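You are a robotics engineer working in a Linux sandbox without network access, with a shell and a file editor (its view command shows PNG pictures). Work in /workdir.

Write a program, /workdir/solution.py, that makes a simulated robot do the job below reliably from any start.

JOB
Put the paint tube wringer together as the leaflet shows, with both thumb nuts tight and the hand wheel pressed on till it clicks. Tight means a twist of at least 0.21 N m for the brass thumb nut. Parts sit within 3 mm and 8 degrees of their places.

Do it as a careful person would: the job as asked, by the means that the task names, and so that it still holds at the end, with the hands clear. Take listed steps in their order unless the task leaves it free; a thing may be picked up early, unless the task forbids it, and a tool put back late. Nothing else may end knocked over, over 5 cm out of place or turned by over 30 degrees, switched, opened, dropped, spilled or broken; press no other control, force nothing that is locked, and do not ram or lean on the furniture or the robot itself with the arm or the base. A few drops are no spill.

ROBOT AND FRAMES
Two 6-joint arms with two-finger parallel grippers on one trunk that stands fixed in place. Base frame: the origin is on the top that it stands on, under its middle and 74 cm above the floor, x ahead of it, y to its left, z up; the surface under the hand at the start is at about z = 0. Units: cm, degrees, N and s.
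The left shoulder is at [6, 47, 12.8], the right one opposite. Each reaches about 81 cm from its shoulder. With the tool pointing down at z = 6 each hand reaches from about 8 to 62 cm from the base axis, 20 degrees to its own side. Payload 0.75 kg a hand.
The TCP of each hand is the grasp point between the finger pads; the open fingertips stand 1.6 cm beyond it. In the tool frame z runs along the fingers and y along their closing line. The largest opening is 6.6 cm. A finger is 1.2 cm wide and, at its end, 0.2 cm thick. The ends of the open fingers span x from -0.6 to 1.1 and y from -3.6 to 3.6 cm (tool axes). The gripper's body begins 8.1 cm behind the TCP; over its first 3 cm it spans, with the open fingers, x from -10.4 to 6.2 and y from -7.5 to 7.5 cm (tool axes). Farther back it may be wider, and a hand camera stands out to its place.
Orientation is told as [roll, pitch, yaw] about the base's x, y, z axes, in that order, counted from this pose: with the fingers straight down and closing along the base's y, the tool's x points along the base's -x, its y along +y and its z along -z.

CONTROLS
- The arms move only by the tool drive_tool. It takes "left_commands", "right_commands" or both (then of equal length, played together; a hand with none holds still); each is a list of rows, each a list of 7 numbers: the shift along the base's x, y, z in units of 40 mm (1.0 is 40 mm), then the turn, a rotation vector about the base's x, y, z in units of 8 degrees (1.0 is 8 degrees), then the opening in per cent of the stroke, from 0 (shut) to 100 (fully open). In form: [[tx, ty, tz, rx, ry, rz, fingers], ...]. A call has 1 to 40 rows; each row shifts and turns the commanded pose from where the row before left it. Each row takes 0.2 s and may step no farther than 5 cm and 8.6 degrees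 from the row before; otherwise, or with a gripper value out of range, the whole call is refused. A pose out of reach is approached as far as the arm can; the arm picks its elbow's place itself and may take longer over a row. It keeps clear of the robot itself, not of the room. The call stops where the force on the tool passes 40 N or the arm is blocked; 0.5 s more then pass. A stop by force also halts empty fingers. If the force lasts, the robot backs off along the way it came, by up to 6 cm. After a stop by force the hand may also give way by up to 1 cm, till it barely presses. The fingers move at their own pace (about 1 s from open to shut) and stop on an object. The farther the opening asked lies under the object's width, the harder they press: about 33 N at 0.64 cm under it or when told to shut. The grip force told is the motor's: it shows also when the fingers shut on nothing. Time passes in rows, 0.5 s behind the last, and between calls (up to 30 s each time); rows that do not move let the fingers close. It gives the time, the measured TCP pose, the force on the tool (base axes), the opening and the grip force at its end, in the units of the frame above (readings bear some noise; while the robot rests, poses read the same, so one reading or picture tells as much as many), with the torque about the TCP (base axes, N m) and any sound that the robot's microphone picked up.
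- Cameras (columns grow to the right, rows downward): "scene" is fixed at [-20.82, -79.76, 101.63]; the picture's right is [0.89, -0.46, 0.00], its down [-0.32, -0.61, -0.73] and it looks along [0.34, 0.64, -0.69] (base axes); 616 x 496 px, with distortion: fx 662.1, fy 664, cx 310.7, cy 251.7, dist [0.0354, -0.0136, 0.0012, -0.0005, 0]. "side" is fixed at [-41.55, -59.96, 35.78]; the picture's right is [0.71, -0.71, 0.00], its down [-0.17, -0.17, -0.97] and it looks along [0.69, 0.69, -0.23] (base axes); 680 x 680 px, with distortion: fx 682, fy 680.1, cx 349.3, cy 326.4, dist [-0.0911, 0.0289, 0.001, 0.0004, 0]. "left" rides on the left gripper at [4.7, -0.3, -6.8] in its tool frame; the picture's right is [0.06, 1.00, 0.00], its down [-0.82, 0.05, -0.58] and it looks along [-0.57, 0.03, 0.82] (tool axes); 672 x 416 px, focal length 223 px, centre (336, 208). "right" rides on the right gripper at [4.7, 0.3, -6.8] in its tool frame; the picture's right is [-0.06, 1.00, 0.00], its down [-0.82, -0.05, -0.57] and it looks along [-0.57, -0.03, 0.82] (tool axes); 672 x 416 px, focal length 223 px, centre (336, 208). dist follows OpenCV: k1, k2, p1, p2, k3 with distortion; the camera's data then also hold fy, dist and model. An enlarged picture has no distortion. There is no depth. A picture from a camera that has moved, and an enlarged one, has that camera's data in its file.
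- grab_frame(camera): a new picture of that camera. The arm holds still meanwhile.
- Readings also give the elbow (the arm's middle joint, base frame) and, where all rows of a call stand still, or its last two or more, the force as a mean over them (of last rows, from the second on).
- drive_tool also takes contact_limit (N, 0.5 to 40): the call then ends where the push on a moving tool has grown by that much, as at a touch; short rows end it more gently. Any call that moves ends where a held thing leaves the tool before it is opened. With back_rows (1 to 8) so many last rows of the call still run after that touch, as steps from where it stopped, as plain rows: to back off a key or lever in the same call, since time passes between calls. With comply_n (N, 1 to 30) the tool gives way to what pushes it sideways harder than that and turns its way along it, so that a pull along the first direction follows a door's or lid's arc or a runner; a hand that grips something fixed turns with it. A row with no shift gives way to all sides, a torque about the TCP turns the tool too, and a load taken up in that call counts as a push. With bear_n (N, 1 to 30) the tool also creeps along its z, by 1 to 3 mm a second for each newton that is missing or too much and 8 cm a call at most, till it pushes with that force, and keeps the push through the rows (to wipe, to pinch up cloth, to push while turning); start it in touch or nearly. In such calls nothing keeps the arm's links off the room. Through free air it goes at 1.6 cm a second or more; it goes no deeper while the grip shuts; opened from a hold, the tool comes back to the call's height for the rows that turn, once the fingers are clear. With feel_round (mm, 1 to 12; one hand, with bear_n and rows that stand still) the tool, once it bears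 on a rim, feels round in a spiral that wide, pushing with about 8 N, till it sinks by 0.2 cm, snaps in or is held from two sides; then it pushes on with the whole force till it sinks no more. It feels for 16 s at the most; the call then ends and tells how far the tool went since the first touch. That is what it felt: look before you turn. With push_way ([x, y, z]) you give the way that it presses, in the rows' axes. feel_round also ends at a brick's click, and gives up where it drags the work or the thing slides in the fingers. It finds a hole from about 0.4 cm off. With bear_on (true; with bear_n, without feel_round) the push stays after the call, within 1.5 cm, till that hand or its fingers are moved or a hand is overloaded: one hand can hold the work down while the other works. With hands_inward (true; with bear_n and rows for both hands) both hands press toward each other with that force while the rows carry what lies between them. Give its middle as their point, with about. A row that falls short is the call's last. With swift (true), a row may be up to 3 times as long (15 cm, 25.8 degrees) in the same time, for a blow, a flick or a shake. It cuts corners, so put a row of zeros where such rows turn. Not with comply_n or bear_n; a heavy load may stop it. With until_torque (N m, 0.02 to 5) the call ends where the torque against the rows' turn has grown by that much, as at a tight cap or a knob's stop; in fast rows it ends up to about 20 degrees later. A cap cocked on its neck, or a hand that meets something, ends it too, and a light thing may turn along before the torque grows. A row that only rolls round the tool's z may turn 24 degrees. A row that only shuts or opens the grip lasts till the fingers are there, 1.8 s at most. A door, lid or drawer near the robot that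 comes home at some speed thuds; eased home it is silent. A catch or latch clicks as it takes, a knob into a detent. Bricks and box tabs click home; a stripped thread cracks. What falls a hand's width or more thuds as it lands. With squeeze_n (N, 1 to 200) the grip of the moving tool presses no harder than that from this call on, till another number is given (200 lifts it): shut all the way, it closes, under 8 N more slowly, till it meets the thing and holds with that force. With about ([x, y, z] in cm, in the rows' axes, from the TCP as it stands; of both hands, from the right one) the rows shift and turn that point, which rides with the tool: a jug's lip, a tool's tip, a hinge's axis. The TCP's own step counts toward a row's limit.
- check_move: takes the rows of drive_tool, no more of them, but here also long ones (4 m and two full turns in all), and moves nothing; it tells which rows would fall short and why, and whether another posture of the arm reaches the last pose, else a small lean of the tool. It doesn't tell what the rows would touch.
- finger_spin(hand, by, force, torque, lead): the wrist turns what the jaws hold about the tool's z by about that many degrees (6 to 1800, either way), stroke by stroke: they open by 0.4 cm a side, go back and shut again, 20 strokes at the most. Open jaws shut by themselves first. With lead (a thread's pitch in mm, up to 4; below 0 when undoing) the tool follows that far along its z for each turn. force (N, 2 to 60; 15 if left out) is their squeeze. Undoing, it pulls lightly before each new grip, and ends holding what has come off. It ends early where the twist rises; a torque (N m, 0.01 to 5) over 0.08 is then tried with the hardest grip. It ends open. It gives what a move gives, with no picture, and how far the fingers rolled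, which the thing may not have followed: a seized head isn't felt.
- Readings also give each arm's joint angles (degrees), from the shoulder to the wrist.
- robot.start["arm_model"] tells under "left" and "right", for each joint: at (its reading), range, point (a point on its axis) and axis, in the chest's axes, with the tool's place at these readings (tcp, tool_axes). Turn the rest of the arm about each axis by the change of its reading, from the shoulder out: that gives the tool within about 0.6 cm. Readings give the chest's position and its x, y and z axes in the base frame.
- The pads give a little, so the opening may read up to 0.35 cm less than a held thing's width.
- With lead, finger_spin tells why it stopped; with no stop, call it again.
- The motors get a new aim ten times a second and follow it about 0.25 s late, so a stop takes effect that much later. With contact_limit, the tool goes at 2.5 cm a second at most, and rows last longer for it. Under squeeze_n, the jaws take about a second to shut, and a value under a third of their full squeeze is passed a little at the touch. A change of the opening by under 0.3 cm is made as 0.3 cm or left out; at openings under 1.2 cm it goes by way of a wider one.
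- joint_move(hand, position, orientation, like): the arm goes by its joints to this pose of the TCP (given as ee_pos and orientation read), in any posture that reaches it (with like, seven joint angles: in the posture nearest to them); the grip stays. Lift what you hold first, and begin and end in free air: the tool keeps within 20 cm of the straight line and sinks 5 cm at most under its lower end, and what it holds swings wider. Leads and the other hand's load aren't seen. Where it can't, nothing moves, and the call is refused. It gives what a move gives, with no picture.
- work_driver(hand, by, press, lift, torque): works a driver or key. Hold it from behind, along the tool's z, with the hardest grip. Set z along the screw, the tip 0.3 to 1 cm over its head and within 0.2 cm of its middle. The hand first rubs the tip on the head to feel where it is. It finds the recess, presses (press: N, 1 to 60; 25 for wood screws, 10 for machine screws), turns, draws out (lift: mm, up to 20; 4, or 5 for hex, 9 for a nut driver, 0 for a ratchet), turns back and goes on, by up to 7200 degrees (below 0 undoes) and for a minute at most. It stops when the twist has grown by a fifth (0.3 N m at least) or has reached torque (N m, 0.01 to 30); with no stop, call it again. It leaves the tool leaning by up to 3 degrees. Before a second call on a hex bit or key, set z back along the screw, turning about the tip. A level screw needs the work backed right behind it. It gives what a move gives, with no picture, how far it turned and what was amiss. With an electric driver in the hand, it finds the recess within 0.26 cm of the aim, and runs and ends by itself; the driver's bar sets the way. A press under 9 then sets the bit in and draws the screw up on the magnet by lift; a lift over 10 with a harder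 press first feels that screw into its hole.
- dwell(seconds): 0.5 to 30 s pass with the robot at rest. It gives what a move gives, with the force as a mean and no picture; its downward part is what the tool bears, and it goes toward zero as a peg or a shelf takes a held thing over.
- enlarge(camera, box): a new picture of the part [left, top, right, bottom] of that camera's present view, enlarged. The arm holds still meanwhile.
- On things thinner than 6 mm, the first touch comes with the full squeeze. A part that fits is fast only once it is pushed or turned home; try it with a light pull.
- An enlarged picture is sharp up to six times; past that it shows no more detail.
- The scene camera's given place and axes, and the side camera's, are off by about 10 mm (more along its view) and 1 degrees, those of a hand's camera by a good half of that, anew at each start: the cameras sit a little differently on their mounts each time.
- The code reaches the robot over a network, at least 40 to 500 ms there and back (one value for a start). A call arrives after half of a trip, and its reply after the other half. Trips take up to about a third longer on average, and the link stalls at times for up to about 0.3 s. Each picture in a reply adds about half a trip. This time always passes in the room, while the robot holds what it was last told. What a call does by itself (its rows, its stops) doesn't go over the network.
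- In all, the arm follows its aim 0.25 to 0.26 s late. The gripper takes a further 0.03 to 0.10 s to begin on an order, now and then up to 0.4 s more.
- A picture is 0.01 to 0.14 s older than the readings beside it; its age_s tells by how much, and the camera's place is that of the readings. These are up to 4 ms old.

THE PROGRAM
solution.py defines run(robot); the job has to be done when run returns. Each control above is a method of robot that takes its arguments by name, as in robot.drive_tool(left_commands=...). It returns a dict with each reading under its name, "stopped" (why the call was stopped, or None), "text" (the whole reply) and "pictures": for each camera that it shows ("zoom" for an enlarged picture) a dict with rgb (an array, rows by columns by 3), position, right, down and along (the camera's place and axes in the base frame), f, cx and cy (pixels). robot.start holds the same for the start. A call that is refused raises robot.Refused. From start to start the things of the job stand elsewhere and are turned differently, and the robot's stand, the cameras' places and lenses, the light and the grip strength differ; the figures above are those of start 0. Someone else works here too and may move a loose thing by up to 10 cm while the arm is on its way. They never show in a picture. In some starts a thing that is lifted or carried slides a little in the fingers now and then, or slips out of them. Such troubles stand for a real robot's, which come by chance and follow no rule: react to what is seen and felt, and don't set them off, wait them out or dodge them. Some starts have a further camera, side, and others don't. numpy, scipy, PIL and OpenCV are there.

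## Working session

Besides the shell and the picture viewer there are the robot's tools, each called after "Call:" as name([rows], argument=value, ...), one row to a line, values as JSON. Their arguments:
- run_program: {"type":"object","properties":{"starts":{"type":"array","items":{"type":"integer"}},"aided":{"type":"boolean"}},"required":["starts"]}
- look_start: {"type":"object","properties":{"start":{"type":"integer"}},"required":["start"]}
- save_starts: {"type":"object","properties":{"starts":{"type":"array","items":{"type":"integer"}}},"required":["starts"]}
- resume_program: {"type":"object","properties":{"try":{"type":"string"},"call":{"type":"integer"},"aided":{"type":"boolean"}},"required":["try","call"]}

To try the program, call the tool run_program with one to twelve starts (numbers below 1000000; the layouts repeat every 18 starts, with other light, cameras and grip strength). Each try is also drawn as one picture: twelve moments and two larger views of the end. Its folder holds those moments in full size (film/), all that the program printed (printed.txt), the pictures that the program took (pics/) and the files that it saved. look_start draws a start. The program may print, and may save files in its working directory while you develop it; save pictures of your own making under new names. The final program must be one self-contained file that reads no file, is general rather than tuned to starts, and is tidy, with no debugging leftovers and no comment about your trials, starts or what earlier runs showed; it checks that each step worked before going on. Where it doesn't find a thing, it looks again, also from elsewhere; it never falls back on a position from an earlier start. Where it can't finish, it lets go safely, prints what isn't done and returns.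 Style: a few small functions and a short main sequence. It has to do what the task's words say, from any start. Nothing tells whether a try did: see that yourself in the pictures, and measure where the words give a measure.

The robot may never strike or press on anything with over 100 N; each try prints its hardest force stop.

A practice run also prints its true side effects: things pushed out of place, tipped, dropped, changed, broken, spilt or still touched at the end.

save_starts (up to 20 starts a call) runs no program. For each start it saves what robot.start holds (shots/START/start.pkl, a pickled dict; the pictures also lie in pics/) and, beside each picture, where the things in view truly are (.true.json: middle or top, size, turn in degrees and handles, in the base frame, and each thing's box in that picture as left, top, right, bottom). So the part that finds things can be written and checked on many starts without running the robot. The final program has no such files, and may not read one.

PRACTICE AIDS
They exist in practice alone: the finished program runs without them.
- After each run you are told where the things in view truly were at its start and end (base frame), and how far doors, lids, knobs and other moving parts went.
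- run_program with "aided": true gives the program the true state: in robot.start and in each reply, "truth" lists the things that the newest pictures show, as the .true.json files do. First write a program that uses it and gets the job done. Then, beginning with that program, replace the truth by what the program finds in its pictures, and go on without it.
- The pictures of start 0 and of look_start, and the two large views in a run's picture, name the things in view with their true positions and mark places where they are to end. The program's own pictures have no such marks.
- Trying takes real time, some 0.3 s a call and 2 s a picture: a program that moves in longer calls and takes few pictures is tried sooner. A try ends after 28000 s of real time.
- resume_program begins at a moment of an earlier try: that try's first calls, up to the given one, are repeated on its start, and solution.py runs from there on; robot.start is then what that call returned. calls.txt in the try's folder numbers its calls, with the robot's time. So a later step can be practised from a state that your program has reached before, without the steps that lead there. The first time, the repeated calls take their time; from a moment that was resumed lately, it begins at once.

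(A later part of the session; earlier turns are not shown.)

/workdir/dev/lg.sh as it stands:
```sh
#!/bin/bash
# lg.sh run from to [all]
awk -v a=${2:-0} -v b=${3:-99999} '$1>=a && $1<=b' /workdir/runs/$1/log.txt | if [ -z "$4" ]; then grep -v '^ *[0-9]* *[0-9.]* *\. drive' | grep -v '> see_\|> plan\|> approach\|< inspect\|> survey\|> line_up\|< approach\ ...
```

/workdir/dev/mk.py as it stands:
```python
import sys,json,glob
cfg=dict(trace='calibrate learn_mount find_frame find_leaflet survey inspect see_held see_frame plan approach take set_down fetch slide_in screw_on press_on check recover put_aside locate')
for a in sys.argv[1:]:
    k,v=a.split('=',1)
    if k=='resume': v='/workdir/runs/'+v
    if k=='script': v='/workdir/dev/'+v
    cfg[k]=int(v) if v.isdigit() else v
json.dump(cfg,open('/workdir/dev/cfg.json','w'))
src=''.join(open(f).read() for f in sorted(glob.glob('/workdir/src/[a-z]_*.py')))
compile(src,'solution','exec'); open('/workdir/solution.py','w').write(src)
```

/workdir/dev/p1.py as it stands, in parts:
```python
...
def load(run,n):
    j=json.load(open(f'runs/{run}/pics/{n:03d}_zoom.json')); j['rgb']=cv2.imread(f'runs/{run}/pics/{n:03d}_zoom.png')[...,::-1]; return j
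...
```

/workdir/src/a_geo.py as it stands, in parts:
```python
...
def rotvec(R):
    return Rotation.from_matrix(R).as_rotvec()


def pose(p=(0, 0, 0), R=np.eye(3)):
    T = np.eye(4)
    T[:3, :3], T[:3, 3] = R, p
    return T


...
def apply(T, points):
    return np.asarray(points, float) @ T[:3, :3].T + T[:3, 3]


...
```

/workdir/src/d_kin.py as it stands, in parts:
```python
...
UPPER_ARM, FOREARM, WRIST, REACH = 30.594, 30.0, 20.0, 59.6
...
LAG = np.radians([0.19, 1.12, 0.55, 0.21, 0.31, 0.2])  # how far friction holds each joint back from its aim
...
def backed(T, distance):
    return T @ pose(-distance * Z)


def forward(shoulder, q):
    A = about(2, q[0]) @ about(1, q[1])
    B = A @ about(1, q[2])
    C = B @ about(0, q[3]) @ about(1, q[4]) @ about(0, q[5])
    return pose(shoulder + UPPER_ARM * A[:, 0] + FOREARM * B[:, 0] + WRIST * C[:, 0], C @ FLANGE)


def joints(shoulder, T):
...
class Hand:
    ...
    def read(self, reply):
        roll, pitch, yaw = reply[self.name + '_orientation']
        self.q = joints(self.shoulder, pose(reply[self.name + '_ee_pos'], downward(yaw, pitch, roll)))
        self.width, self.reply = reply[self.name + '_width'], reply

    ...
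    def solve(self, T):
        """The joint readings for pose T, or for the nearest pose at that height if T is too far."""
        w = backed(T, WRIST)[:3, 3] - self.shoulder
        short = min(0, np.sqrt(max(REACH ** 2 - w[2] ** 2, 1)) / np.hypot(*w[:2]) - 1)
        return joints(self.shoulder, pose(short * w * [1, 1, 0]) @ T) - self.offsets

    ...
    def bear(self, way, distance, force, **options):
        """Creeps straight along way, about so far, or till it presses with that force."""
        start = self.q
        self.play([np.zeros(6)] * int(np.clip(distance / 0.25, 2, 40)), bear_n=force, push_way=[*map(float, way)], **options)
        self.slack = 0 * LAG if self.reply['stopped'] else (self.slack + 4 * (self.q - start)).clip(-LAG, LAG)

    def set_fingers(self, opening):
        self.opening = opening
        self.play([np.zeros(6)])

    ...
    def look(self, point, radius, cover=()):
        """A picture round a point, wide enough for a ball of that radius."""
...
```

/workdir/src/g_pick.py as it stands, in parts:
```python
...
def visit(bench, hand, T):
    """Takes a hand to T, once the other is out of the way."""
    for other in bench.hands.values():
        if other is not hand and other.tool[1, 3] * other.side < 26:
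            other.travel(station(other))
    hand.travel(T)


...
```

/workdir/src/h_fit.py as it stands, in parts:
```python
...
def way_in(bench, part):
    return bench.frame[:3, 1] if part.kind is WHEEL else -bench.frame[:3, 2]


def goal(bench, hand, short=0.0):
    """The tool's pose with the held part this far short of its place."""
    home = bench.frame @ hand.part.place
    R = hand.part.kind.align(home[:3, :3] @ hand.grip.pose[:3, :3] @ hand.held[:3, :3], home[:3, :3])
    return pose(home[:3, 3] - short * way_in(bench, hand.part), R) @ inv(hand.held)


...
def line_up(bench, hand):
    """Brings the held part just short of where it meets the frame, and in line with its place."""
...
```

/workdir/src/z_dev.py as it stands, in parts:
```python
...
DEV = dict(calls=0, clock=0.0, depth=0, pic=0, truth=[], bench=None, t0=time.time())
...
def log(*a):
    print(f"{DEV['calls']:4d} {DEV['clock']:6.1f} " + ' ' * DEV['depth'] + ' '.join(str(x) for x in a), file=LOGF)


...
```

Call:
resume_program(try="022_start2", call=262, aided=true)

```text
start 2: the program ran to its end; ended at 716 s after 64 calls; force stops 0; side effects: wringer bridge is still touched; picture: runs/024_start2/film.png
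truly, at the start (base frame, cm): brass roller middle [20.0, 23.2, 2.4], turned -56.0 degrees; steel roller middle [26.5, 24.0, 2.4], turned -58.0 degrees; white spacer block middle [28.2, -10.9, 1.3], turned 5.0 degrees; red pressure block middle [22.3, -33.0, 0.7], turned -173.0 degrees; white spacer block middle [24.3, 15.7, 1.3], turned 107.0 degrees; red pressure block middle [7.2, -23.2, 0.7], turned -146.0 degrees; bridge plate middle [34.5, 24.0, 1.8], turned -90.0 degrees; tube bed middle [37.8, 11.4, 3.0], turned -95.0 degrees; brass thumb nut middle [6.7, -7.9, 0.7], turned -59.0 degrees; brass thumb nut middle [25.7, -28.0, 0.8], turned -71.0 degrees; hand wheel middle [36.2, -20.3, 2.1], turned -85.0 degrees; wringer frame middle [24.0, 4.0, 6.5], turned -90.0 degrees; wringer board middle [28.0, 4.0, 1.3], turned -90.0 degrees; wringer leaflet middle [54.3, 2.4, 13.3], turned -84.0 degrees; saucer leaflet middle [57.9, 51.5, 13.3], turned -90.0 degrees
truly, at the end (base frame, cm): brass roller middle [25.4, 0.6, 5.8], turned -17.0 degrees; steel roller middle [25.6, 1.4, 8.4], turned -17.0 degrees; white spacer block middle [26.9, 5.8, 7.1], turned 73.0 degrees; red pressure block middle [26.9, 5.7, 9.7], turned -107.0 degrees; white spacer block middle [24.3, -2.9, 7.1], turned -107.0 degrees; red pressure block middle [24.3, -2.9, 9.7], turned 73.0 degrees; bridge plate middle [25.6, 1.4, 10.9], turned -107.0 degrees; tube bed middle [37.7, 11.4, 3.0], turned -95.0 degrees; brass thumb nut middle [25.8, -3.3, 12.4], turned 7.0 degrees; brass thumb nut middle [25.6, -28.0, 0.8], turned -69.0 degrees; hand wheel middle [36.1, -20.3, 2.1], turned -85.0 degrees; wringer frame middle [23.7, 2.0, 6.5], turned -107.0 degrees; wringer board middle [27.8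, 4.0, 1.3], turned -90.0 degrees; wringer leaflet middle [54.3, 2.4, 13.3], turned -84.0 degrees
```

```bash
cd /workdir && dev/lg.sh 024_start2 274 400 all | cut -c1-260 | sed "s/{'until_torque': 0.15/{ut/"
```

```text
 274 614.8 . drive_ l 1 {'squeeze_n': 15} [27.35 -0.01 14.4 ] w 2.66 F [ 4.9 -11.1 9.8] tq [0.31, 0.06, 0.01] 
 275 616.6 . drive_ l 6 {ut, 'bear_n': 4} [27.45 -0.11 14.37] w 2.66 F [ 1.2 -2.7 4.1] tq [0.08, -0.06, 0.0] 
 275 616.6 FWD off [0.12 0.01 2.42] tilt [-0. -0.01 -1. ] q5 149.9 slack [-0. -1.12 0.55 -0.21 -0.31 0.03] [([27.4, -0.3, 12.9], 100.0, 2), ([23.9, 4.1, 6.5], -90.0, 0)]
 276 617.7 . drive_ l 1 [27.44 -0.11 14.35] w 3.74 F [ 1.9 -1.5 2.9] tq [0.02, 0.01, 0.03] 
 276 617.7 open off [0.11 0.01 2.4 ] tilt [-0. -0.01 -1. ] q5 150.6 slack [-0. -1.12 0.55 -0.21 -0.31 0.03] [([27.5, -0.4, 12.6], 99.0, 0), ([23.9, 4.1, 6.5], -90.0, 0)]
 277 621.0 . drive_ l 13 [27.28 0.14 13.69] w 3.74 F [-4.5 10.6 -3.8] tq [-0.14, -0.15, 0.04] 
 278 621.0 BACK off [-0.04 0.27 1.75] tilt [-0.01 0. -1. ] q5 -149.6 slack [-0. -1.12 0.55 -0.21 -0.31 0.03] [([27.5, -0.4, 12.6], 99.0, 0), ([23.9, 4.1, 6.5], -90.0, 0)]
 279 622.7 . drive_ l 1 [27.33 0.13 13.71] w 2.66 F [-0.1 1.6 1.8] tq [0.08, -0.07, 0.03] 
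 279 622.7 shut off [0.01 0.26 1.77] tilt [-0.01 -0. -1. ] q5 -150.0 slack [-0. -1.12 0.55 -0.21 -0.31 0.03] [([27.5, -0.4, 12.6], 99.0, 0), ([23.9, 4.1, 6.5], -90.0, 0)]
 280 626.3 . drive_ l 13 {ut, 'bear_n': 4} [27.18 -0.06 13.22] w 2.69 F [ 1. -2.4 11.2] tq [0.16, 0.09, 0.04] 
 280 626.3 FWD off [-0.14 0.07 1.28] tilt [-0. -0.01 -1. ] q5 148.9 slack [-0. -1.12 0.55 -0.21 -0.31 0.03] [([27.4, -0.4, 12.5], 161.0, 0), ([23.9, 4.1, 6.5], -90.0, 0)]
 281 627.4 . drive_ l 1 [27.21 -0.14 12.93] w 3.68 F [ 1.8 -4. 3.9] tq [0.19, 0.05, -0.02] 
 281 627.4 open off [-0.1 -0.01 0.98] tilt [-0. -0.01 -1. ] q5 149.6 slack [-0. -1.12 0.55 -0.21 -0.31 0.03] [([27.4, -0.4, 12.5], 160.0, 0), ([23.9, 4.1, 6.5], -90.0, 0)]
 282 630.7 . drive_ l 13 [29.95 1.28 12.75] w 3.46 F [ 6.9 15.7 -3.2] tq [0.05, -0.19, -0.08] 
 283 630.7 BACK off [2.65 1.4 0.89] tilt [ 0.04 0.01 -1. ] q5 -148.8 slack [-0. -1.12 0.55 -0.21 -0.31 0.03] [([26.2, -3.2, 12.5], 31.0, 0), ([24.1, 2.1, 6.5], -106.0, 0)]
 284 632.8 . drive_ l 1 [27.84 0.23 12.66] w 0.0 F [0.4 6.1 2.6] tq [0.12, -0.05, -0.01] 
 284 632.8 shut off [0.53 0.36 0.74] tilt [ 0.01 -0. -1. ] q5 -150.0 slack [-0. -1.12 0.55 -0.21 -0.31 0.03] [([26.1, -3.2, 12.5], 31.0, 0), ([24.1, 2.1, 6.5], -106.0, 0)]
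 285 636.5 . drive_ l 13 {ut} [27.77 -0.42 12.54] w 0.0 F [ 10.1 -16.8 7.5] tq [0.21, -0.11, 0.07] 
 285 636.5 FWD off [ 0.45 -0.3 0.62] tilt [ 0.03 -0.02 -1. ] q5 149.0 slack [-0. -1.12 0.55 -0.21 -0.31 0.03] [([26.1, -3.2, 12.5], 31.0, 0), ([24.1, 2.1, 6.5], -106.0, 0)]
 286 637.9 . drive_ l 1 [28.69 0.51 12.51] w 3.58 F [ 9.3 -1. 5.1] tq [-0.17, -0.13, 0.03] 
 286 637.9 open off [1.39 0.63 0.62] tilt [ 0.03 0. -1. ] q5 149.9 slack [-0. -1.12 0.55 -0.21 -0.31 0.03] [([26.1, -3.2, 12.5], 31.0, 0), ([24.0, 2.1, 6.5], -106.0, 0)]
 287 641.2 . drive_ l 13 [29.89 1.18 12.73] w 3.52 F [ 6.4 17.5 -0.4] tq [0.24, -0.35, -0.14] 
 288 641.2 BACK off [2.59 1.29 0.89] tilt [ 0.05 0.02 -1. ] q5 -149.3 slack [-0. -1.12 0.55 -0.21 -0.31 0.03] [([26.1, -3.2, 12.5], -14.0, 0), ([24.0, 2.1, 6.5], -107.0, 0)]
 289 643.5 . drive_ l 1 [27.69 0.02 12.67] w 0.0 F [2.1 2.2 1.8] tq [0.02, -0.09, -0.01] 
 289 643.5 shut off [0.38 0.14 0.76] tilt [ 0.02 0.01 -1. ] q5 -150.2 slack [-0. -1.12 0.55 -0.21 -0.31 0.03] [([26.1, -3.2, 12.5], -14.0, 0), ([24.0, 2.1, 6.5], -107.0, 0)]
 290 647.3 . drive_ l 13 {ut} [27.8 -0.11 12.63] w 0.0 F [ 0.7 3.7 -0.5] tq [-0.24, -0.19, 0.02] 
 290 647.3 FWD off [0.49 0.01 0.71] tilt [ 0.02 -0.01 -1. ] q5 149.7 slack [-0. -1.12 0.55 -0.21 -0.31 0.03] [([26.1, -3.2, 12.5], -14.0, 0), ([24.0, 2.1, 6.5], -107.0, 0)]
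 291 648.7 . drive_ l 1 [28.59 0.53 12.59] w 3.62 F [3.8 7.2 2.4] tq [-0.03, -0.12, 0.01] 
 291 648.7 open off [1.29 0.65 0.7 ] tilt [ 0.03 0.01 -1. ] q5 150.0 slack [-0. -1.12 0.55 -0.21 -0.31 0.03] [([26.1, -3.2, 12.5], -14.0, 0), ([24.0, 2.1, 6.5], -107.0, 0)]
 292 652.1 . drive_ l 13 [29.89 1.34 12.72] w 3.49 F [ 7.3 15.4 -1.8] tq [0.08, -0.14, -0.14] 
 293 652.1 BACK off [2.6 1.45 0.89] tilt [ 0.06 0.03 -1. ] q5 -149.6 slack [-0. -1.12 0.55 -0.21 -0.31 0.03] [([26.0, -3.3, 12.5], -68.0, 0), ([23.9, 2.0, 6.5], -107.0, 0)]
 294 654.4 . drive_ l 1 [27.85 0.27 12.67] w 0.1 F [-1.4 13.4 -1.4] tq [-0.19, -0.16, -0.02] 
 294 654.4 shut off [0.55 0.39 0.77] tilt [ 0.03 0.02 -1. ] q5 -150.2 slack [-0. -1.12 0.55 -0.21 -0.31 0.03] [([26.0, -3.3, 12.5], -68.0, 0), ([23.9, 2.0, 6.5], -107.0, 0)]
 295 658.5 . drive_ l 13 {ut} [27.65 -0.28 12.57] w 0.0 F [ 0.9 3.1 -4.2] tq [-0.34, -0.32, 0.03] 
 295 658.5 FWD off [ 0.34 -0.16 0.66] tilt [ 0.04 -0.01 -1. ] q5 149.1 slack [-0. -1.12 0.55 -0.21 -0.31 0.03] [([26.0, -3.3, 12.5], -68.0, 0), ([23.9, 2.1, 6.5], -107.0, 0)]
 296 659.9 . drive_ l 1 [28.55 0.59 12.57] w 3.62 F [3.6 9. 1.5] tq [-0.07, -0.18, 0.06] 
 296 659.9 open off [1.25 0.71 0.69] tilt [ 0.04 0.02 -1. ] q5 149.9 slack [-0. -1.12 0.55 -0.21 -0.31 0.03] [([26.0, -3.3, 12.5], -68.0, 0), ([23.9, 2.1, 6.5], -107.0, 0)]
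 297 663.2 . drive_ l 13 [29.79 1.17 12.74] w 3.52 F [11.8 3.6 1.5] tq [0.28, -0.17, -0.09] 
 298 663.2 BACK off [2.5 1.27 0.91] tilt [ 0.06 0.04 -1. ] q5 -149.2 slack [-0. -1.12 0.55 -0.21 -0.31 0.03] [([25.9, -3.3, 12.4], -109.0, 0), ([23.9, 2.0, 6.5], -107.0, 0)]
 299 665.5 . drive_ l 1 [27.76 0.18 12.64] w 0.03 F [1.3 4.7 2.6] tq [-0.15, -0.2, -0.03] 
 299 665.5 shut off [0.46 0.3 0.74] tilt [ 0.03 0.02 -1. ] q5 -150.1 slack [-0. -1.12 0.55 -0.21 -0.31 0.03] [([25.9, -3.3, 12.4], -109.0, 0), ([23.9, 2.0, 6.5], -107.0, 0)]
 300 669.2 . drive_ l 13 {ut} [27.65 -0.33 12.49] w 0.0 F [ 5. -6.1 0.8] tq [0.0, -0.16, 0.03] 
 300 669.2 FWD off [ 0.34 -0.21 0.59] tilt [ 0.04 0. -1. ] q5 149.1 slack [-0. -1.12 0.55 -0.21 -0.31 0.03] [([25.9, -3.3, 12.4], -109.0, 0), ([23.9, 2.1, 6.5], -107.0, 0)]
 301 670.5 . drive_ l 1 [28.51 0.4 12.49] w 3.62 F [4.5 5.2 0.5] tq [-0.29, -0.12, 0.13] 
 301 670.5 open off [1.21 0.52 0.61] tilt [ 0.04 0.02 -1. ] q5 149.8 slack [-0. -1.12 0.55 -0.21 -0.31 0.03] [([25.9, -3.3, 12.4], -109.0, 0), ([23.9, 2.1, 6.5], -107.0, 0)]
 302 673.8 . drive_ l 13 [29.76 1.22 12.71] w 3.52 F [ 6.8 18.8 -1.2] tq [0.21, -0.23, -0.16] 
 303 673.8 BACK off [2.47 1.32 0.89] tilt [ 0.07 0.04 -1. ] q5 -149.4 slack [-0. -1.12 0.55 -0.21 -0.31 0.03] [([25.9, -3.3, 12.4], -168.0, 0), ([23.8, 2.0, 6.5], -107.0, 0)]
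 304 676.1 . drive_ l 1 [27.75 0.24 12.65] w 0.06 F [ 3. -0.7 6. ] tq [0.26, -0.04, 0.0] 
 304 676.1 shut off [0.45 0.36 0.77] tilt [ 0.04 0.03 -1. ] q5 -150.2 slack [-0. -1.12 0.55 -0.21 -0.31 0.03] [([25.9, -3.3, 12.4], -168.0, 0), ([23.8, 2.0, 6.5], -107.0, 0)]
 305 680.2 . drive_ l 13 {ut} [27.6 -0.33 12.46] w 0.0 F [ 7.9 -15.2 6.8] tq [0.17, -0.04, 0.05] 
 305 680.2 FWD off [ 0.29 -0.22 0.57] tilt [ 0.05 0.01 -1. ] q5 149.1 slack [-0. -1.12 0.55 -0.21 -0.31 0.03] [([25.9, -3.3, 12.4], -168.0, 0), ([23.8, 2.0, 6.5], -107.0, 0)]
 306 681.7 . drive_ l 1 [28.59 0.45 12.31] w 3.62 F [11.5 -6.5 6.3] tq [0.01, 0.02, 0.06] 
 306 681.7 open off [1.29 0.56 0.45] tilt [ 0.05 0.03 -1. ] q5 149.8 slack [-0. -1.12 0.55 -0.21 -0.31 0.03] [([25.9, -3.3, 12.4], -168.0, 0), ([23.8, 2.0, 6.5], -107.0, 0)]
 307 684.9 . drive_ l 13 [29.68 1.19 12.73] w 3.52 F [ 8.7 11.2 2.7] tq [0.18, -0.14, -0.15] 
 308 684.9 BACK off [2.39 1.29 0.92] tilt [ 0.08 0.05 -1. ] q5 -149.1 slack [-0. -1.12 0.55 -0.21 -0.31 0.03] [([25.8, -3.3, 12.4], 132.0, 0), ([23.8, 2.0, 6.5], -107.0, 0)]
 309 687.2 . drive_ l 1 [27.53 0.19 12.62] w 0.0 F [1.3 3.1 2.7] tq [0.2, -0.02, -0.02] 
 309 687.2 shut off [0.23 0.3 0.74] tilt [ 0.05 0.04 -1. ] q5 -150.2 slack [-0. -1.12 0.55 -0.21 -0.31 0.03] [([25.8, -3.3, 12.4], 132.0, 0), ([23.8, 2.0, 6.5], -107.0, 0)]
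 310 690.9 . drive_ l 13 {ut} [27.57 -0.02 12.61] w 0.0 F [-1.2 8.2 -2.5] tq [-0.22, -0.13, -0.01] 
 310 690.9 FWD off [0.27 0.09 0.73] tilt [ 0.05 0.03 -1. ] q5 149.5 slack [-0. -1.12 0.55 -0.21 -0.31 0.03] [([25.8, -3.3, 12.4], 132.0, 0), ([23.8, 2.0, 6.5], -107.0, 0)]
 311 692.4 . drive_ l 1 [28.41 0.52 12.63] w 3.62 F [5.1 2.8 4. ] tq [0.23, -0.04, -0.01] 
 311 692.4 open off [1.11 0.63 0.78] tilt [ 0.06 0.05 -1. ] q5 150.0 slack [-0. -1.12 0.55 -0.21 -0.31 0.03] [([25.8, -3.3, 12.4], 132.0, 0), ([23.8, 2.0, 6.5], -107.0, 0)]
 312 695.6 . drive_ l 13 [29.66 1.19 12.72] w 3.55 F [ 7.7 12.7 2. ] tq [0.14, -0.13, -0.13] 
 313 695.6 BACK off [2.37 1.29 0.91] tilt [ 0.08 0.07 -0.99] q5 -149.1 slack [-0. -1.12 0.55 -0.21 -0.31 0.03] [([25.8, -3.3, 12.4], 67.0, 0), ([23.8, 2.0, 6.5], -107.0, 0)]
 314 697.9 . drive_ l 1 [27.52 0.14 12.59] w 0.0 F [0.8 1.8 3.6] tq [0.21, -0.03, 0.01] 
 314 697.9 shut off [0.22 0.25 0.71] tilt [ 0.05 0.05 -1. ] q5 -150.1 slack [-0. -1.12 0.55 -0.21 -0.31 0.03] [([25.8, -3.3, 12.4], 67.0, 0), ([23.8, 2.0, 6.5], -107.0, 0)]
 315 701.6 . drive_ l 13 {ut} [27.58 0. 12.6 ] w 0.0 F [1.3 1.8 0.1] tq [-0.13, -0.08, -0.02] 
 315 701.6 FWD off [0.28 0.11 0.72] tilt [ 0.05 0.05 -1. ] q5 149.0 slack [-0. -1.12 0.55 -0.21 -0.31 0.03] [([25.8, -3.3, 12.4], 67.0, 0), ([23.8, 2.0, 6.5], -107.0, 0)]
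 316 702.9 . drive_ l 1 [28.41 0.47 12.6 ] w 3.62 F [ 9.3 -6.2 8. ] tq [0.26, 0.03, -0.03] 
 316 702.9 open off [1.11 0.58 0.75] tilt [ 0.06 0.06 -1. ] q5 149.9 slack [-0. -1.12 0.55 -0.21 -0.31 0.03] [([25.8, -3.3, 12.4], 67.0, 0), ([23.8, 2.0, 6.5], -107.0, 0)]
 317 706.2 . drive_ l 13 [29.61 1.12 12.73] w 3.52 F [ 7.4 10.4 -0.9] tq [0.3, -0.21, -0.09] 
 318 706.2 BACK off [2.32 1.22 0.92] tilt [ 0.08 0.08 -0.99] q5 -149.2 slack [-0. -1.12 0.55 -0.21 -0.31 0.03] [([25.8, -3.3, 12.4], 7.0, 0), ([23.7, 2.0, 6.5], -107.0, 0)]
 319 708.5 . drive_ l 1 [27.43 0.01 12.63] w 0.0 F [ 1.3 -2.4 1.8] tq [0.24, 0.01, 0.03] 
 319 708.5 shut off [0.13 0.12 0.75] tilt [ 0.05 0.06 -1. ] q5 -150.3 slack [-0. -1.12 0.55 -0.21 -0.31 0.03] [([25.8, -3.3, 12.4], 7.0, 0), ([23.7, 2.0, 6.5], -107.0, 0)]
 319 708.5 CHECKPOINT tight
 320 709.8 . drive_ l 3 [27.43 0. 12.61] w 0.0 F [ 1.8 -0.7 3.8] tq [0.17, 0.01, 0.03] 
 320 709.8 still off [0.13 0.11 0.73] tilt [ 0.05 0.06 -1. ] q5 -150.3 slack [-0. -1.12 0.55 -0.21 -0.31 0.03] [([25.8, -3.3, 12.4], 7.0, 0), ([23.7, 2.0, 6.5], -107.0, 0)]
 321 711.0 . drive_ l 2 [27.42 0. 12.61] w 0.0 F [-1.4 3.9 0.4] tq [0.12, 0.12, 0.02] 
 321 711.0 more off [0.12 0.11 0.73] tilt [ 0.05 0.06 -1. ] q5 -146.6 slack [-0. -1.12 0.55 -0.21 -0.31 0.03] [([25.8, -3.3, 12.4], 7.0, 0), ([23.7, 2.0, 6.5], -107.0, 0)]
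 322 712.2 . drive_ l 3 [27.39 -0.05 12.59] w 0.0 F [ 2.5 -2.4 4.3] tq [0.19, 0.12, 0.02] 
 322 712.2 still off [0.09 0.06 0.71] tilt [ 0.05 0.06 -1. ] q5 -146.5 slack [-0. -1.12 0.55 -0.21 -0.31 0.03] [([25.8, -3.3, 12.4], 7.0, 0), ([23.7, 2.0, 6.5], -107.0, 0)]
 323 713.4 . drive_ l 2 [27.38 -0.03 12.59] w 0.0 F [-3.6 9.6 -2.9] tq [-0.24, -0.05, -0.01] 
 323 713.4 more off [0.08 0.08 0.72] tilt [ 0.05 0.06 -1. ] q5 -142.9 slack [-0. -1.12 0.55 -0.21 -0.31 0.03] [([25.8, -3.3, 12.4], 7.0, 0), ([23.7, 2.0, 6.5], -107.0, 0)]
 324 714.7 . drive_ l 3 [27.38 -0.06 12.56] w 0.0 F [ 3. -5.5 4. ] tq [0.2, 0.06, 0.02] 
 324 714.7 still off [0.08 0.05 0.68] tilt [ 0.05 0.06 -1. ] q5 -142.8 slack [-0. -1.12 0.55 -0.21 -0.31 0.03] [([25.8, -3.3, 12.4], 7.0, 0), ([23.7, 2.0, 6.5], -107.0, 0)]
 325 715.8 . drive_ l 2 [27.47 -0.07 12.52] w 0.0 F [0.9 0.9 2.3] tq [0.05, -0.08, 0.08] 
 325 715.8 more off [0.17 0.04 0.65] tilt [ 0.05 0.06 -1. ] q5 -138.6 slack [-0. -1.12 0.55 -0.21 -0.31 0.03] [([25.8, -3.3, 12.4], 7.0, 0), ([23.7, 2.0, 6.5], -107.0, 0)]
 326 715.8 END off [0.17 0.04 0.65] tilt [ 0.05 0.06 -1. ] q5 -138.6 slack [-0. -1.12 0.55 -0.21 -0.31 0.03] [([25.8, -3.3, 12.4], 7.0, 0), ([23.7, 2.0, 6.5], -107.0, 0)]
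 326 715.8 END real 379
```

```bash
cd /workdir && cat dev/dr.py; cat > dev/k1.py <<'E'
import pickle,sys,glob
exec(''.join(open(f).read() for f in sorted(glob.glob('/workdir/src/[a-d]_*.py'))))
np.set_printoptions(precision=3,suppress=True,linewidth=200)
def jac(sh,q):
    T=forward(sh,q); J=[]
    for e in np.eye(6):
        U=forward(sh,q+1e-5*e); J.append(np.r_[(U[:3,3]-T[:3,3])/100, rotvec(U[:3,:3]@T[:3,:3].T)]/1e-5)
    return np.array(J)
for run in sys.argv[1:]:
    D,_=pickle.load(open(f'/workdir/runs/{run}/data.pkl','rb'))
    for name,side in (('left',1),('right',-1)):
        sh=np.array([6,47*side,12.8]); cmd=None; S=[];Tq=[];Q=[]
        for d in D:
            if d['hand']!=name: continue
            if d['part']: break
            if cmd is None: cmd=forward(sh,d['q0'])
            A,B=forward(sh,d['q0']+d['s0']),forward(sh,d['aims'][-1])
            cmd=pose(cmd[:3,3]+B[:3,3]-A[:3,3],B[:3,:3]@A[:3,:3].T@cmd[:3,:3])
            S.append(np.degrees(joints(sh,cmd)-d['q'])); Tq.append(jac(sh,d['q'])@np.r_[d['F'],d['tq']]); Q.append(d['s'])
        S,Tq=np.array(S),np.array(Tq)
        print(run,name,len(S))
        if name=='left':
            for s,t,q in list(zip(S,Tq,Q))[:14]: print(s,t,np.degrees(q))
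E
python3 dev/k1.py 022_start2 022_start0
```

```text
from lib import *
run=sys.argv[1]; a,b=int(sys.argv[2]),int(sys.argv[3])
D=pickle.load(open(f'/workdir/runs/{run}/data.pkl','rb'))[0]
def jac(hand,q):
    sh=np.array([6,47*(1 if hand=='left' else -1),12.8]); T=forward(sh,q)
    return np.array([np.r_[(forward(sh,q+1e-6*e)[:3,3]-T[:3,3])/100,rotvec(forward(sh,q+1e-6*e)[:3,:3]@T[:3,:3].T)]/1e-6 for e in np.eye(6)])
for d in D:
    if a<=d['call']<=b:
        tau=jac(d['hand'],d['q'])@np.r_[d['F'],d['tq']]
        print(d['call'],'dq',np.degrees(d['q']-d['q0']),'slack',np.degrees(d['aims'][-1]-d['q']),'tau',-tau, 'q',np.degrees(d['q']).round() if d['call']<a+3 else '')
022_start2 left 11
[-0.913 -1.84   1.936  1.234 -1.256 -0.573] [ 0.014 -0.265 -2.627  0.006 -1.596 -0.057] [-0.913 -1.84   1.936  1.234 -1.256 -0.573]
[-1.136 -1.96   2.178  1.429 -1.841 -0.816] [ 0.306 -0.086 -2.404  0.171 -1.122  0.049] [-0.007 -1.26   0.79   0.376 -0.29  -0.374]
[-0.439  0.227  0.008  1.119 -0.831 -0.552] [0.751 1.495 4.242 0.255 2.61  0.031] [ 0.21   0.369 -1.091 -0.262  0.17   0.115]
[ 0.054 -1.281  0.241 -0.315 -0.084 -0.038] [ 0.251  0.639 -0.772  0.117 -1.002  0.042] [ 0.217 -2.154  1.224 -1.034 -1.     0.208]
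[ 0.606 -0.521  1.05  -1.128 -1.444  0.194] [-0.084  1.418  3.869  0.088  2.662  0.022] [ 0.508 -0.441  1.481 -1.328 -1.771  0.175]
[-0.444 -3.157  2.58   1.017 -2.477 -0.351] [-0.379 -1.042 -4.226 -0.313 -2.939  0.017] [ 0.306 -3.782  4.65  -0.807 -4.807  0.354]
[-1.278 -1.695  1.535  1.062 -1.433 -1.329] [-0.346  0.547  0.144 -0.221 -0.513 -0.025] [ 0.596 -0.988  2.089 -1.289 -1.587 -0.059]
[-1.166 -1.204  1.859  0.99  -1.561 -0.881] [-0.322 -0.561 -2.292 -0.245 -0.784 -0.008] [ 0.281 -0.623  0.875 -0.276  0.213  0.276]
[-1.252  1.017  0.864  1.164 -1.328 -1.965] [-0.253 -0.986 -1.405 -0.18  -0.039 -0.012] [ 0.05   0.538  0.463 -0.164 -0.359 -0.035]
[-1.143  1.165  0.507  1.345 -1.009 -2.025] [ 0.042 -1.218 -1.58  -0.045 -0.093  0.012] [-0.064  1.203  0.214 -0.192  0.012  0.434]
[-1.012  1.295  0.486  1.281 -1.19  -1.506] [-0.008 -1.31  -1.794  0.062 -0.249  0.051] [ 0.064  1.26   0.53   0.08  -0.476  0.435]
022_start2 right 14
022_start0 left 11
[-0.719 -1.22   0.867  0.916 -1.356 -0.403] [-0.234 -0.053 -2.751 -0.251 -1.395  0.008] [-0.719 -1.22   0.867  0.916 -1.356 -0.403]
[-1.212 -1.093  0.889  1.33  -1.33  -1.023] [ 0.3   -0.131 -2.225  0.175 -1.003  0.038] [-0.308 -1.003  0.567  0.606 -0.288 -0.814]
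[-0.572  0.558 -0.892  1.118 -0.714 -0.618] [-0.097  0.473  3.267 -0.102  2.386  0.032] [-0.064  0.09  -0.564 -0.114 -0.359  0.05 ]
[-0.087 -0.584 -1.373 -0.022  0.675  0.013] [ 0.226  0.504 -1.341  0.064 -1.087 -0.018] [ 0.404 -1.723  1.421 -1.493 -2.002  0.582]
[ 0.414  0.454 -0.988 -0.754 -0.251  0.352] [-0.223  0.755  3.736 -0.089  2.828  0.028] [ 0.436 -0.533  1.713 -1.194 -1.998  0.294]
[ 0.025 -2.166  0.565  0.45  -1.723 -0.074] [-0.264 -0.591 -3.958 -0.26  -2.744 -0.004] [ 0.728 -3.521  4.059 -0.986 -4.853  0.303]
[-0.622 -1.224  0.354  0.884 -1.054 -0.853] [-0.166  0.67  -0.843 -0.168 -1.24   0.027] [ 1.179 -1.511  2.187 -1.393 -1.279  0.463]
[-0.516 -0.915  0.621  0.76  -1.433 -0.358] [-0.193  0.071 -2.816 -0.195 -1.496 -0.04 ] [ 0.3   -0.784  0.788 -0.295 -0.026  0.358]
[-0.903  1.359  0.032  1.094 -1.493 -1.578] [-0.011 -1.103 -1.296 -0.073  0.13  -0.023] [-0.269  0.893  0.263 -0.011 -0.5   -0.33 ]
[-0.955  1.219 -0.107  1.39  -1.091 -2.183] [-0.073 -1.029 -1.374 -0.121 -0.057 -0.018] [-0.238  1.01   0.408 -0.099  0.007 -0.137]
[-0.539  1.434 -0.201  0.824 -1.208 -1.189] [-0.065 -1.234 -1.483 -0.006 -0.029  0.011] [ 0.231  1.402  0.435 -0.436 -0.459  0.939]
022_start0 right 13
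```

```bash
cd /workdir && cat > dev/k1.py <<'E'
import pickle,sys,glob
exec(''.join(open(f).read() for f in sorted(glob.glob('/workdir/src/[a-d]_*.py'))))
np.set_printoptions(precision=2,suppress=True,linewidth=200)
def jac(sh,q):
    T=backed(forward(sh,q),WRIST); J=[]
    for e in np.eye(6):
        U=backed(forward(sh,q+1e-5*e),WRIST); J.append(np.r_[(U[:3,3]-T[:3,3])/100, rotvec(U[:3,:3]@T[:3,:3].T)]/1e-5)
    return np.array(J)
for run in sys.argv[1:]:
    D,_=pickle.load(open(f'/workdir/runs/{run}/data.pkl','rb'))
    for d in D[20:75]:
        sh=np.array([6,47*(1 if d['hand']=='left' else -1),12.8])
        J=jac(sh,d['q'])
        print(d['call'],d['hand'][0],len(d['aims']),'dq',np.degrees(d['q']-d['q0']).round(1),'last',np.sign(d['aims'][-1]-d['aims'][-2]).astype(int),'tauF',-J[:3,:3]@d['F'],'tauT',-J[:,3:]@d['tq'],(d['part'] or '')[:5])
E
python3 dev/k1.py 022_start2
```

```text
57 l 4 dq [-0.1  3.1  1.8 -0.7 -4.7  0.4] last [-1  1  1 -1 -1  1] tauF [-0.03  1.06  1.55] tauT [ 0.06 -0.2  -0.2  -0.09 -0.2  -0.05] 
59 l 4 dq [ 0.2 -5.3 -4.1 -0.   9.4 -0.1] last [-1 -1 -1  1  1 -1] tauF [ 0.18 -2.78 -2.58] tauT [-0.04  0.18  0.18 -0.01  0.18  0.03] brass
61 l 17 dq [ -6.9  33.3 -59.7   0.3  27.   -6.7] last [-1  1  1 -1 -1  1] tauF [-0.31  0.11  0.42] tauT [-0.01 -0.19 -0.19 -0.04 -0.19  0.02] brass
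62 l 3 dq [ 0.3 -0.5  1.9 -0.4 -1.7  0.4] last [ 1 -1  1 -1 -1  1] tauF [ 0.13 -3.97  0.35] tauT [-0.   -0.2  -0.2   0.07 -0.2   0.01] brass
65 l 4 dq [-0.2 -0.3  3.2  0.  -3.8 -0. ] last [-1  1  1 -1 -1 -1] tauF [-0.31 -3.45  0.45] tauT [ 0.04 -0.22 -0.22  0.01 -0.22 -0.03] brass
68 l 3 dq [ 0.  -0.1  0.2  0.1 -0.2 -0.4] last [-1  0  0  0  0  0] tauF [ 0.18 -2.75 -2.29] tauT [ 0.01  0.17  0.17  0.1   0.17 -0.02] brass
72 l 8 dq [-1.  -3.4 -4.2 -0.8 10.3 -0.7] last [-1 -1 -1 -1  1  1] tauF [ 0.07 -2.57 -2.03] tauT [ 0.01  0.19  0.19 -0.05  0.19 -0.02] 
75 l 20 dq [-23.2  -5.1  28.1  43.2   0.8  29. ] last [ 1  1  1  1 -1 -1] tauF [0.13 1.23 1.25] tauT [-0.03 -0.18 -0.18 -0.07 -0.2  -0.06] 
77 l 5 dq [ 3.8  3.9  4.5  5.9 -7.6 -5.5] last [ 1  1  1  1 -1 -1] tauF [0.38 1.44 1.52] tauT [-0.16 -0.15 -0.15  0.11 -0.19  0.02] 
79 l 4 dq [ 2.1  1.5  0.5  1.7 -1.8 -0.9] last [ 1  1  1  1 -1 -1] tauF [0.3  1.18 1.1 ] tauT [-0.13 -0.13 -0.13  0.07 -0.17  0.02] 
81 l 4 dq [ 0.  -5.5 -1.9 -2.4  4.9  6. ] last [ 1 -1 -1 -1  1  1] tauF [-0.14 -2.41 -2.07] tauT [ 0.14  0.19  0.19 -0.07  0.22  0.02] white
83 l 29 dq [  4.4  20.1 -63.5 -54.9  55.8 -66.1] last [-1  1  1  1 -1  1] tauF [ 0.52  0.95 -1.58] tauT [ 0.02  0.22  0.22 -0.08  0.21 -0.  ] white
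85 l 16 dq [  0.8   7.8  18.2  -4.9 -24.9  -4.1] last [ 1  1  1 -1 -1 -1] tauF [-0.1   1.35  1.  ] tauT [ 0.08 -0.16 -0.16 -0.08 -0.17  0.01] white
87 l 6 dq [  1.1   5.3 -20.7  -0.4  15.4  -2. ] last [ 1  1 -1 -1  1 -1] tauF [ 0.22  1.41 -1.27] tauT [-0.06  0.17  0.17 -0.01  0.18  0.02] 
89 l 19 dq [ 0.2 -2.2 -8.1 -1.5 10.3 -2.6] last [-1  1  1  1 -1  1] tauF [-0.17 -2.68 -1.66] tauT [-0.04  0.21  0.21 -0.08  0.21  0.03] 
91 l 9 dq [ -4.2 -21.4  46.4   8.5 -47.5   2.7] last [-1 -1  1  1 -1  1] tauF [-0.36 -2.11  1.1 ] tauT [-0.05 -0.21 -0.21  0.09 -0.2   0.06] 
93 l 3 dq [ 0.1 -0.1  0.2 -0.  -1.9 -0.3] last [-1  0  0  0  1  0] tauF [ 0.34 -0.8  -0.09] tauT [-0.01  0.22  0.22  0.04  0.21 -0.02] 
94 l 3 dq [ 0.1 -0.   0.   0.1 -1.2 -0.1] last [-1  0  0  0  1  0] tauF [-0.06 -1.11 -0.37] tauT [-0.01  0.13  0.13  0.05  0.13 -0.01] 
95 l 3 dq [ 0.   0.  -0.  -0.2  0.4 -0. ] last [ 0  0  0  0 -1  0] tauF [-0.07  0.17 -0.78] tauT [-0.02  0.11  0.11  0.07  0.11 -0.  ] 
96 l 6 dq [-0.5  5.1  1.2 -0.4 -0.9  0. ] last [-1  1 -1 -1 -1  1] tauF [-0.22  1.34  1.27] tauT [ 0.09 -0.2  -0.2  -0.08 -0.2  -0.05] 
98 l 5 dq [-0.  -3.5 -2.5  0.4  6.6 -0.6] last [-1 -1 -1  1  1 -1] tauF [ 0.12 -2.78 -2.06] tauT [-0.08  0.23  0.23  0.1   0.24  0.03] white
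100 l 18 dq [ 19.6  15.7 -46.5  -8.   23.4 -43.9] last [-1 -1  1  1 -1  1] tauF [ 0.45 -2.68  0.53] tauT [ 0.02 -0.2  -0.2   0.07 -0.19  0.02] white
101 l 3 dq [ 0.3 -3.4  7.4 -1.  -5.   1.3] last [ 1 -1  1 -1 -1  1] tauF [ 0.63 -2.26  0.92] tauT [ 0.05 -0.17 -0.17 -0.1  -0.18  0.01] white
104 l 4 dq [-0.3 -0.1  3.5  0.8 -3.5  1.2] last [-1  1  1  1 -1  1] tauF [-0.01  0.42  1.41] tauT [ 0.04 -0.17 -0.17  0.06 -0.17  0.  ] white
107 l 3 dq [ 0.  -0.   0.2 -0.  -0.4 -0.1] last [-1  0  0  0  1  0] tauF [ 0.33 -0.54  0.91] tauT [ 0.06 -0.14 -0.14  0.01 -0.15 -0.02] white
110 l 7 dq [  1.8   1.4 -11.    0.2  11.4  -1.1] last [ 1  1 -1  1  1 -1] tauF [ 0.14  0.98 -1.54] tauT [-0.05  0.22  0.22  0.04  0.23 -0.02] 
113 l 23 dq [ -7.4   6.3  -0.9   9.8 -24.3  80.3] last [-1  1  1 -1 -1  1] tauF [0.02 1.03 1.2 ] tauT [ 0.03 -0.22 -0.22 -0.07 -0.22 -0.02] 
115 l 4 dq [ 0.6  2.8  1.1 -1.2 -5.7 -0.3] last [ 1  1  1 -1 -1 -1] tauF [0.06 1.54 0.1 ] tauT [ 0.02 -0.19 -0.19  0.03 -0.19  0.01] 
117 l 3 dq [-0.3  0.1 -0.5  0.1 -0.6 -0.1] last [1 0 0 0 1 0] tauF [-0.06 -0.99 -0.65] tauT [-0.03  0.21  0.21 -0.05  0.21 -0.01] 
118 l 3 dq [ 0.  -0.1 -0.1  0.1  0.9  0. ] last [ 0  0  0  0 -1  0] tauF [-0.06 -0.33 -1.64] tauT [-0.    0.21  0.21  0.02  0.21 -0.02] 
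119 l 4 dq [-0.4  1.2  0.2  0.4 -2.2 -0.3] last [-1  1  1  1 -1 -1] tauF [0.39 1.78 0.89] tauT [ 0.02 -0.19 -0.19  0.03 -0.19  0.01] 
121 l 4 dq [-0.  -0.3 -7.1  0.5  7.8 -1. ] last [-1 -1 -1  1  1 -1] tauF [-0.49 -2.17 -1.51] tauT [ 0.01  0.18  0.18  0.06  0.18 -0.01] white
123 l 24 dq [ -3.  -37.2  41.6  21.3   8.2 -91.5] last [ 1  1  1  1 -1 -1] tauF [-0.32  1.07  1.36] tauT [-0.05 -0.2  -0.2  -0.06 -0.21 -0.01] white
124 l 5 dq [ 0.9 -0.   5.9 -2.4 -6.6 -0.7] last [ 1 -1  1 -1 -1 -1] tauF [ 0.35 -2.29  1.32] tauT [ 0.   -0.21 -0.21 -0.07 -0.21 -0.05] white
127 l 3 dq [ 0.5 -0.1  2.   0.  -3.  -0.3] last [ 1  1  1  1 -1 -1] tauF [0.27 0.22 0.41] tauT [ 0.06  0.12  0.12 -0.1   0.12 -0.04] white
132 l 8 dq [-2.3 -4.3 -6.  -1.2 10.3  1.1] last [-1 -1 -1 -1  1  1] tauF [ 0.01 -2.18 -1.83] tauT [ 0.07  0.18  0.18 -0.09  0.19 -0.04] 
135 l 28 dq [ 24.9 -14.2  26.  -16.9  -6.1 119.8] last [-1  1  1 -1 -1  1] tauF [0.14 1.05 1.58] tauT [ 0.02 -0.18 -0.18 -0.1  -0.18 -0.  ] 
137 l 5 dq [-0.6  3.7  4.9  2.1 -9.8 -1.8] last [-1  1  1  1 -1 -1] tauF [-0.15  1.14  1.5 ] tauT [-0.02 -0.22 -0.22  0.06 -0.22  0.03] 
139 l 3 dq [-0.5  0.1  0.  -0.  -0.1  0.1] last [ 1  0  0  0 -1  0] tauF [ 0.17 -0.67  0.55] tauT [ 0.02 -0.21 -0.21 -0.05 -0.21 -0.01] 
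140 l 4 dq [-0.5  2.3  2.9 -0.3 -5.8 -0.6] last [-1  1  1 -1 -1 -1] tauF [0.02 0.97 1.2 ] tauT [ 0.05 -0.21 -0.21 -0.03 -0.21 -0.04] 
142 l 4 dq [-0.3 -4.8 -3.6 -0.3  8.8 -0. ] last [ 1 -1 -1 -1  1  1] tauF [-0.29 -3.27 -2.89] tauT [ 0.    0.18  0.18 -0.04  0.18 -0.01] steel
144 l 17 dq [-16.5  26.  -52.2   0.1  26.7 -16.3] last [-1  1  1 -1 -1  1] tauF [0.3  0.15 0.62] tauT [ 0.01 -0.17 -0.17 -0.03 -0.18 -0.  ] steel
145 l 3 dq [ 0.4 -0.3  2.2 -0.4 -2.4 -0.4] last [ 1 -1  1 -1 -1 -1] tauF [ 0.26 -3.37  0.77] tauT [ 0.01 -0.21 -0.21 -0.05 -0.21  0.  ] steel
148 l 4 dq [ 0.1 -0.1  3.8 -0.5 -4.3  0.6] last [-1  1  1 -1 -1  1] tauF [ 0.07 -3.05  0.61] tauT [ 0.01 -0.18 -0.18 -0.11 -0.18 -0.  ] steel
153 l 8 dq [ 0.2 -1.4 -7.1 -0.1 10.5 -0.1] last [ 1 -1 -1  1  1 -1] tauF [ 0.37 -2.51 -1.64] tauT [-0.03  0.17  0.17  0.02  0.17  0.02] 
156 l 18 dq [ 28.  -40.4  15.1   0.3  25.8  27.8] last [0 0 0 0 0 0] tauF [ 0.21 -2.07 -0.88] tauT [-0.04  0.23  0.23 -0.06  0.23  0.03] 
157 r 19 dq [ 51.7  -4.1  49.3  -0.8 -43.7  16.4] last [ 1  1  1  1 -1 -1] tauF [-0.15  0.91  1.66] tauT [ 0.02 -0.26 -0.26 -0.03 -0.26 -0.02] 
159 r 5 dq [  0.8   5.7   5.1  -0.6 -12.    1.9] last [ 1  1  1 -1 -1  1] tauF [0.04 1.14 1.32] tauT [ 0.04 -0.3  -0.3  -0.07 -0.3  -0.04] 
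161 r 3 dq [-0.3  0.1 -0.   0.3 -0.6 -0.5] last [0 0 0 0 1 0] tauF [ 0.06 -0.45 -0.68] tauT [ 0.04  0.12  0.12 -0.07  0.12 -0.04] 
162 r 4 dq [ 0.   3.9  0.8  0.1 -4.   0. ] last [ 1  1  1  1 -1  1] tauF [-0.04  1.09  1.37] tauT [ 0.   -0.26 -0.26  0.02 -0.26  0.  ] 
164 r 5 dq [ 0.2 -6.3 -4.1  0.   9.6  0.1] last [-1 -1 -1  1  1 -1] tauF [ 0.12 -1.73 -1.82] tauT [-0.06  0.27  0.27  0.02  0.27  0.06] red p
166 r 25 dq [ -1.6  53.3 -73.4   0.   22.6  63.4] last [ 0  1  1  1 -1  0] tauF [-0.09  1.63  1.18] tauT [-0.02 -0.26 -0.26  0.08 -0.26  0.02] red p
168 r 4 dq [-0.   0.6  2.5  0.1 -4.5 -0.3] last [-1  1  1  1 -1 -1] tauF [-0.13  1.46  1.23] tauT [ 0.02 -0.28 -0.28  0.04 -0.28 -0.02] red p
170 r 6 dq [-0.  -2.6 -7.9  0.1 10.4 -0.2] last [ 1 -1 -1  1  1 -1] tauF [-0.02 -2.92 -1.73] tauT [-0.02  0.27  0.27 -0.03  0.27  0.02] 
172 r 24 dq [-49.7 -57.2  31.4   1.7  25.7 -79.1] last [0 0 0 0 0 0] tauF [-0.37 -1.65 -1.59] tauT [ 0.06  0.27  0.27  0.1   0.27 -0.05] 
```

```bash
cd /workdir && grep -l joint_move runs/*/solution.py | head; grep -h joint_move runs/*/calls.txt | head -5; tail -12 runs/023_start2/calls.txt | cut -c1-200
```

```text
271 609.8 s drive_tool
272 611.1 s drive_tool
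273 612.3 s drive_tool
274 613.6 s drive_tool
275 615.9 s drive_tool
276 616.0 s enlarge
277 657.2 s finger_spin
278 657.4 s enlarge
279 729.3 s finger_spin
280 729.5 s enlarge
281 762.1 s finger_spin
282 762.2 s enlarge
```

```bash
cd /workdir && cat > dev/e1.py <<'E'
hand=bench.hands['left']; kind=hand.part.kind; part=hand.part
def torques():
    r=hand.reply; T=backed(forward(hand.shoulder,hand.q),WRIST); out=[]
    for e in np.eye(6):
        U=backed(forward(hand.shoulder,hand.q+1e-5*e),WRIST)
        out.append(-((U[:3,3]-T[:3,3])/100@(r.get('left_mean force') or r['left_contact_force'])+rotvec(U[:3,:3]@T[:3,:3].T)@r['left_ft_torque'])/1e-5)
    return np.array(out)
def jm(q,tag):
    T=forward(hand.shoulder,q); rpy=Rotation.from_matrix(T[:3,:3]@np.diag([-1.,1,-1])).as_euler('xyz',degrees=True)
    ja=np.array(hand.reply['left_joint angles']); q0=hand.q; ja[6]=-np.degrees(q[5]); t=DEV['clock']
    try:
        r=robot.joint_move(hand='left',position=[*map(float,T[:3,3])],orientation=[*map(float,rpy)],like=[*map(float,ja)]); hand.read(r)
    except robot.Refused as e:
        log(tag,'REFUSED',str(e)); return
    log(tag,'want',np.degrees(q-q0),'err',np.degrees(q-hand.q),'pos err',T[:3,3]-forward(hand.shoulder,hand.q)[:3,3],'tau',torques(),'t',round(DEV['clock']-t,1))
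    hand.slack=q-hand.q
jm(hand.solve(goal(bench,hand,12)),'far')
for d in ([0,0,-3],[0.3,0,0],[0,0.3,0],[0,0,-0.3],[-0.1,0,0],[0,-0.1,0],[0,0,0],[0,0,2]):
    jm(hand.solve(pose(d)@hand.tool),str(d))
for a in (150,-150,150):
    q=hand.q.copy(); q[5]=np.radians(a); jm(q,'roll')
hand.slack=hand.slack.clip(-LAG,LAG)
visit(bench, hand, goal(bench, hand, kind.entry + 4))
line_up(bench,hand)
jm(hand.q,'stay')
hand.bear(way_in(bench,part),3,5); log(torques())
hand.part=None; hand.set_fingers(3.7); log(torques())
q=hand.q.copy(); jm(q,'stay')
q=hand.q.copy(); q[5]=np.radians(-150); jm(q,'back')
hand.set_fingers(0)
q=hand.q.copy(); q[5]=np.radians(150); jm(q,'fwd')
hand.look(apply(hand.tool,Z),3)
log([ (t['centre'],t.get('yaw'),t.get('tilt')) for t in DEV['truth'] if 'nut' in t['name'] and t['centre'][2]>5 or 'frame' in t['name']])
E
python3 dev/mk.py resume=022_start2/ck_262.pkl script=e1.py
```

```text
(no output)
```

Call:
resume_program(try="022_start2", call=262, aided=true)

```text
start 2: the program ran to its end; ended at 644 s after 34 calls; force stops 0; side effects: wringer nut is still touched; picture: runs/025_start2/film.png
truly, at the start (base frame, cm): brass roller middle [20.0, 23.2, 2.4], turned -56.0 degrees; steel roller middle [26.5, 24.0, 2.4], turned -58.0 degrees; white spacer block middle [28.2, -10.9, 1.3], turned 5.0 degrees; red pressure block middle [22.3, -33.0, 0.7], turned -173.0 degrees; white spacer block middle [24.3, 15.7, 1.3], turned 107.0 degrees; red pressure block middle [7.2, -23.2, 0.7], turned -146.0 degrees; bridge plate middle [34.5, 24.0, 1.8], turned -90.0 degrees; tube bed middle [37.8, 11.4, 3.0], turned -95.0 degrees; brass thumb nut middle [6.7, -7.9, 0.7], turned -59.0 degrees; brass thumb nut middle [25.7,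 -28.0, 0.8], turned -71.0 degrees; hand wheel middle [36.2, -20.3, 2.1], turned -85.0 degrees; wringer frame middle [24.0, 4.0, 6.5], turned -90.0 degrees; wringer board middle [28.0, 4.0, 1.3], turned -90.0 degrees; wringer leaflet middle [54.3, 2.4, 13.3], turned -84.0 degrees; saucer leaflet middle [57.9, 51.5, 13.3], turned -90.0 degrees
truly, at the end (base frame, cm): brass roller middle [32.5, 0.8, 5.8], turned -93.0 degrees; steel roller middle [33.2, 0.7, 8.4], turned 87.0 degrees; white spacer block middle [37.9, 0.5, 7.1], turned -3.0 degrees; red pressure block middle [37.7, 0.4, 9.7], turned 177.0 degrees; white spacer block middle [28.8, 1.0, 7.1], turned 177.0 degrees; bridge plate middle [33.4, 0.7, 10.9], turned 176.0 degrees; tube bed middle [42.2, 12.3, 2.9], turned -79.0 degrees; brass thumb nut middle [28.7, -0.5, 12.6], turned -28.0 degrees; brass thumb nut middle [25.7, -28.0, 0.8], turned -71.0 degrees; hand wheel middle [36.2, -20.3, 2.1], turned -85.0 degrees; wringer frame middle [33.4, 2.7, 6.5], turned 177.0 degrees; wringer board middle [28.0, 4.0, 1.3], turned -90.0 degrees; wringer leaflet middle [54.3, 2.4, 13.3], turned -84.0 degrees
```

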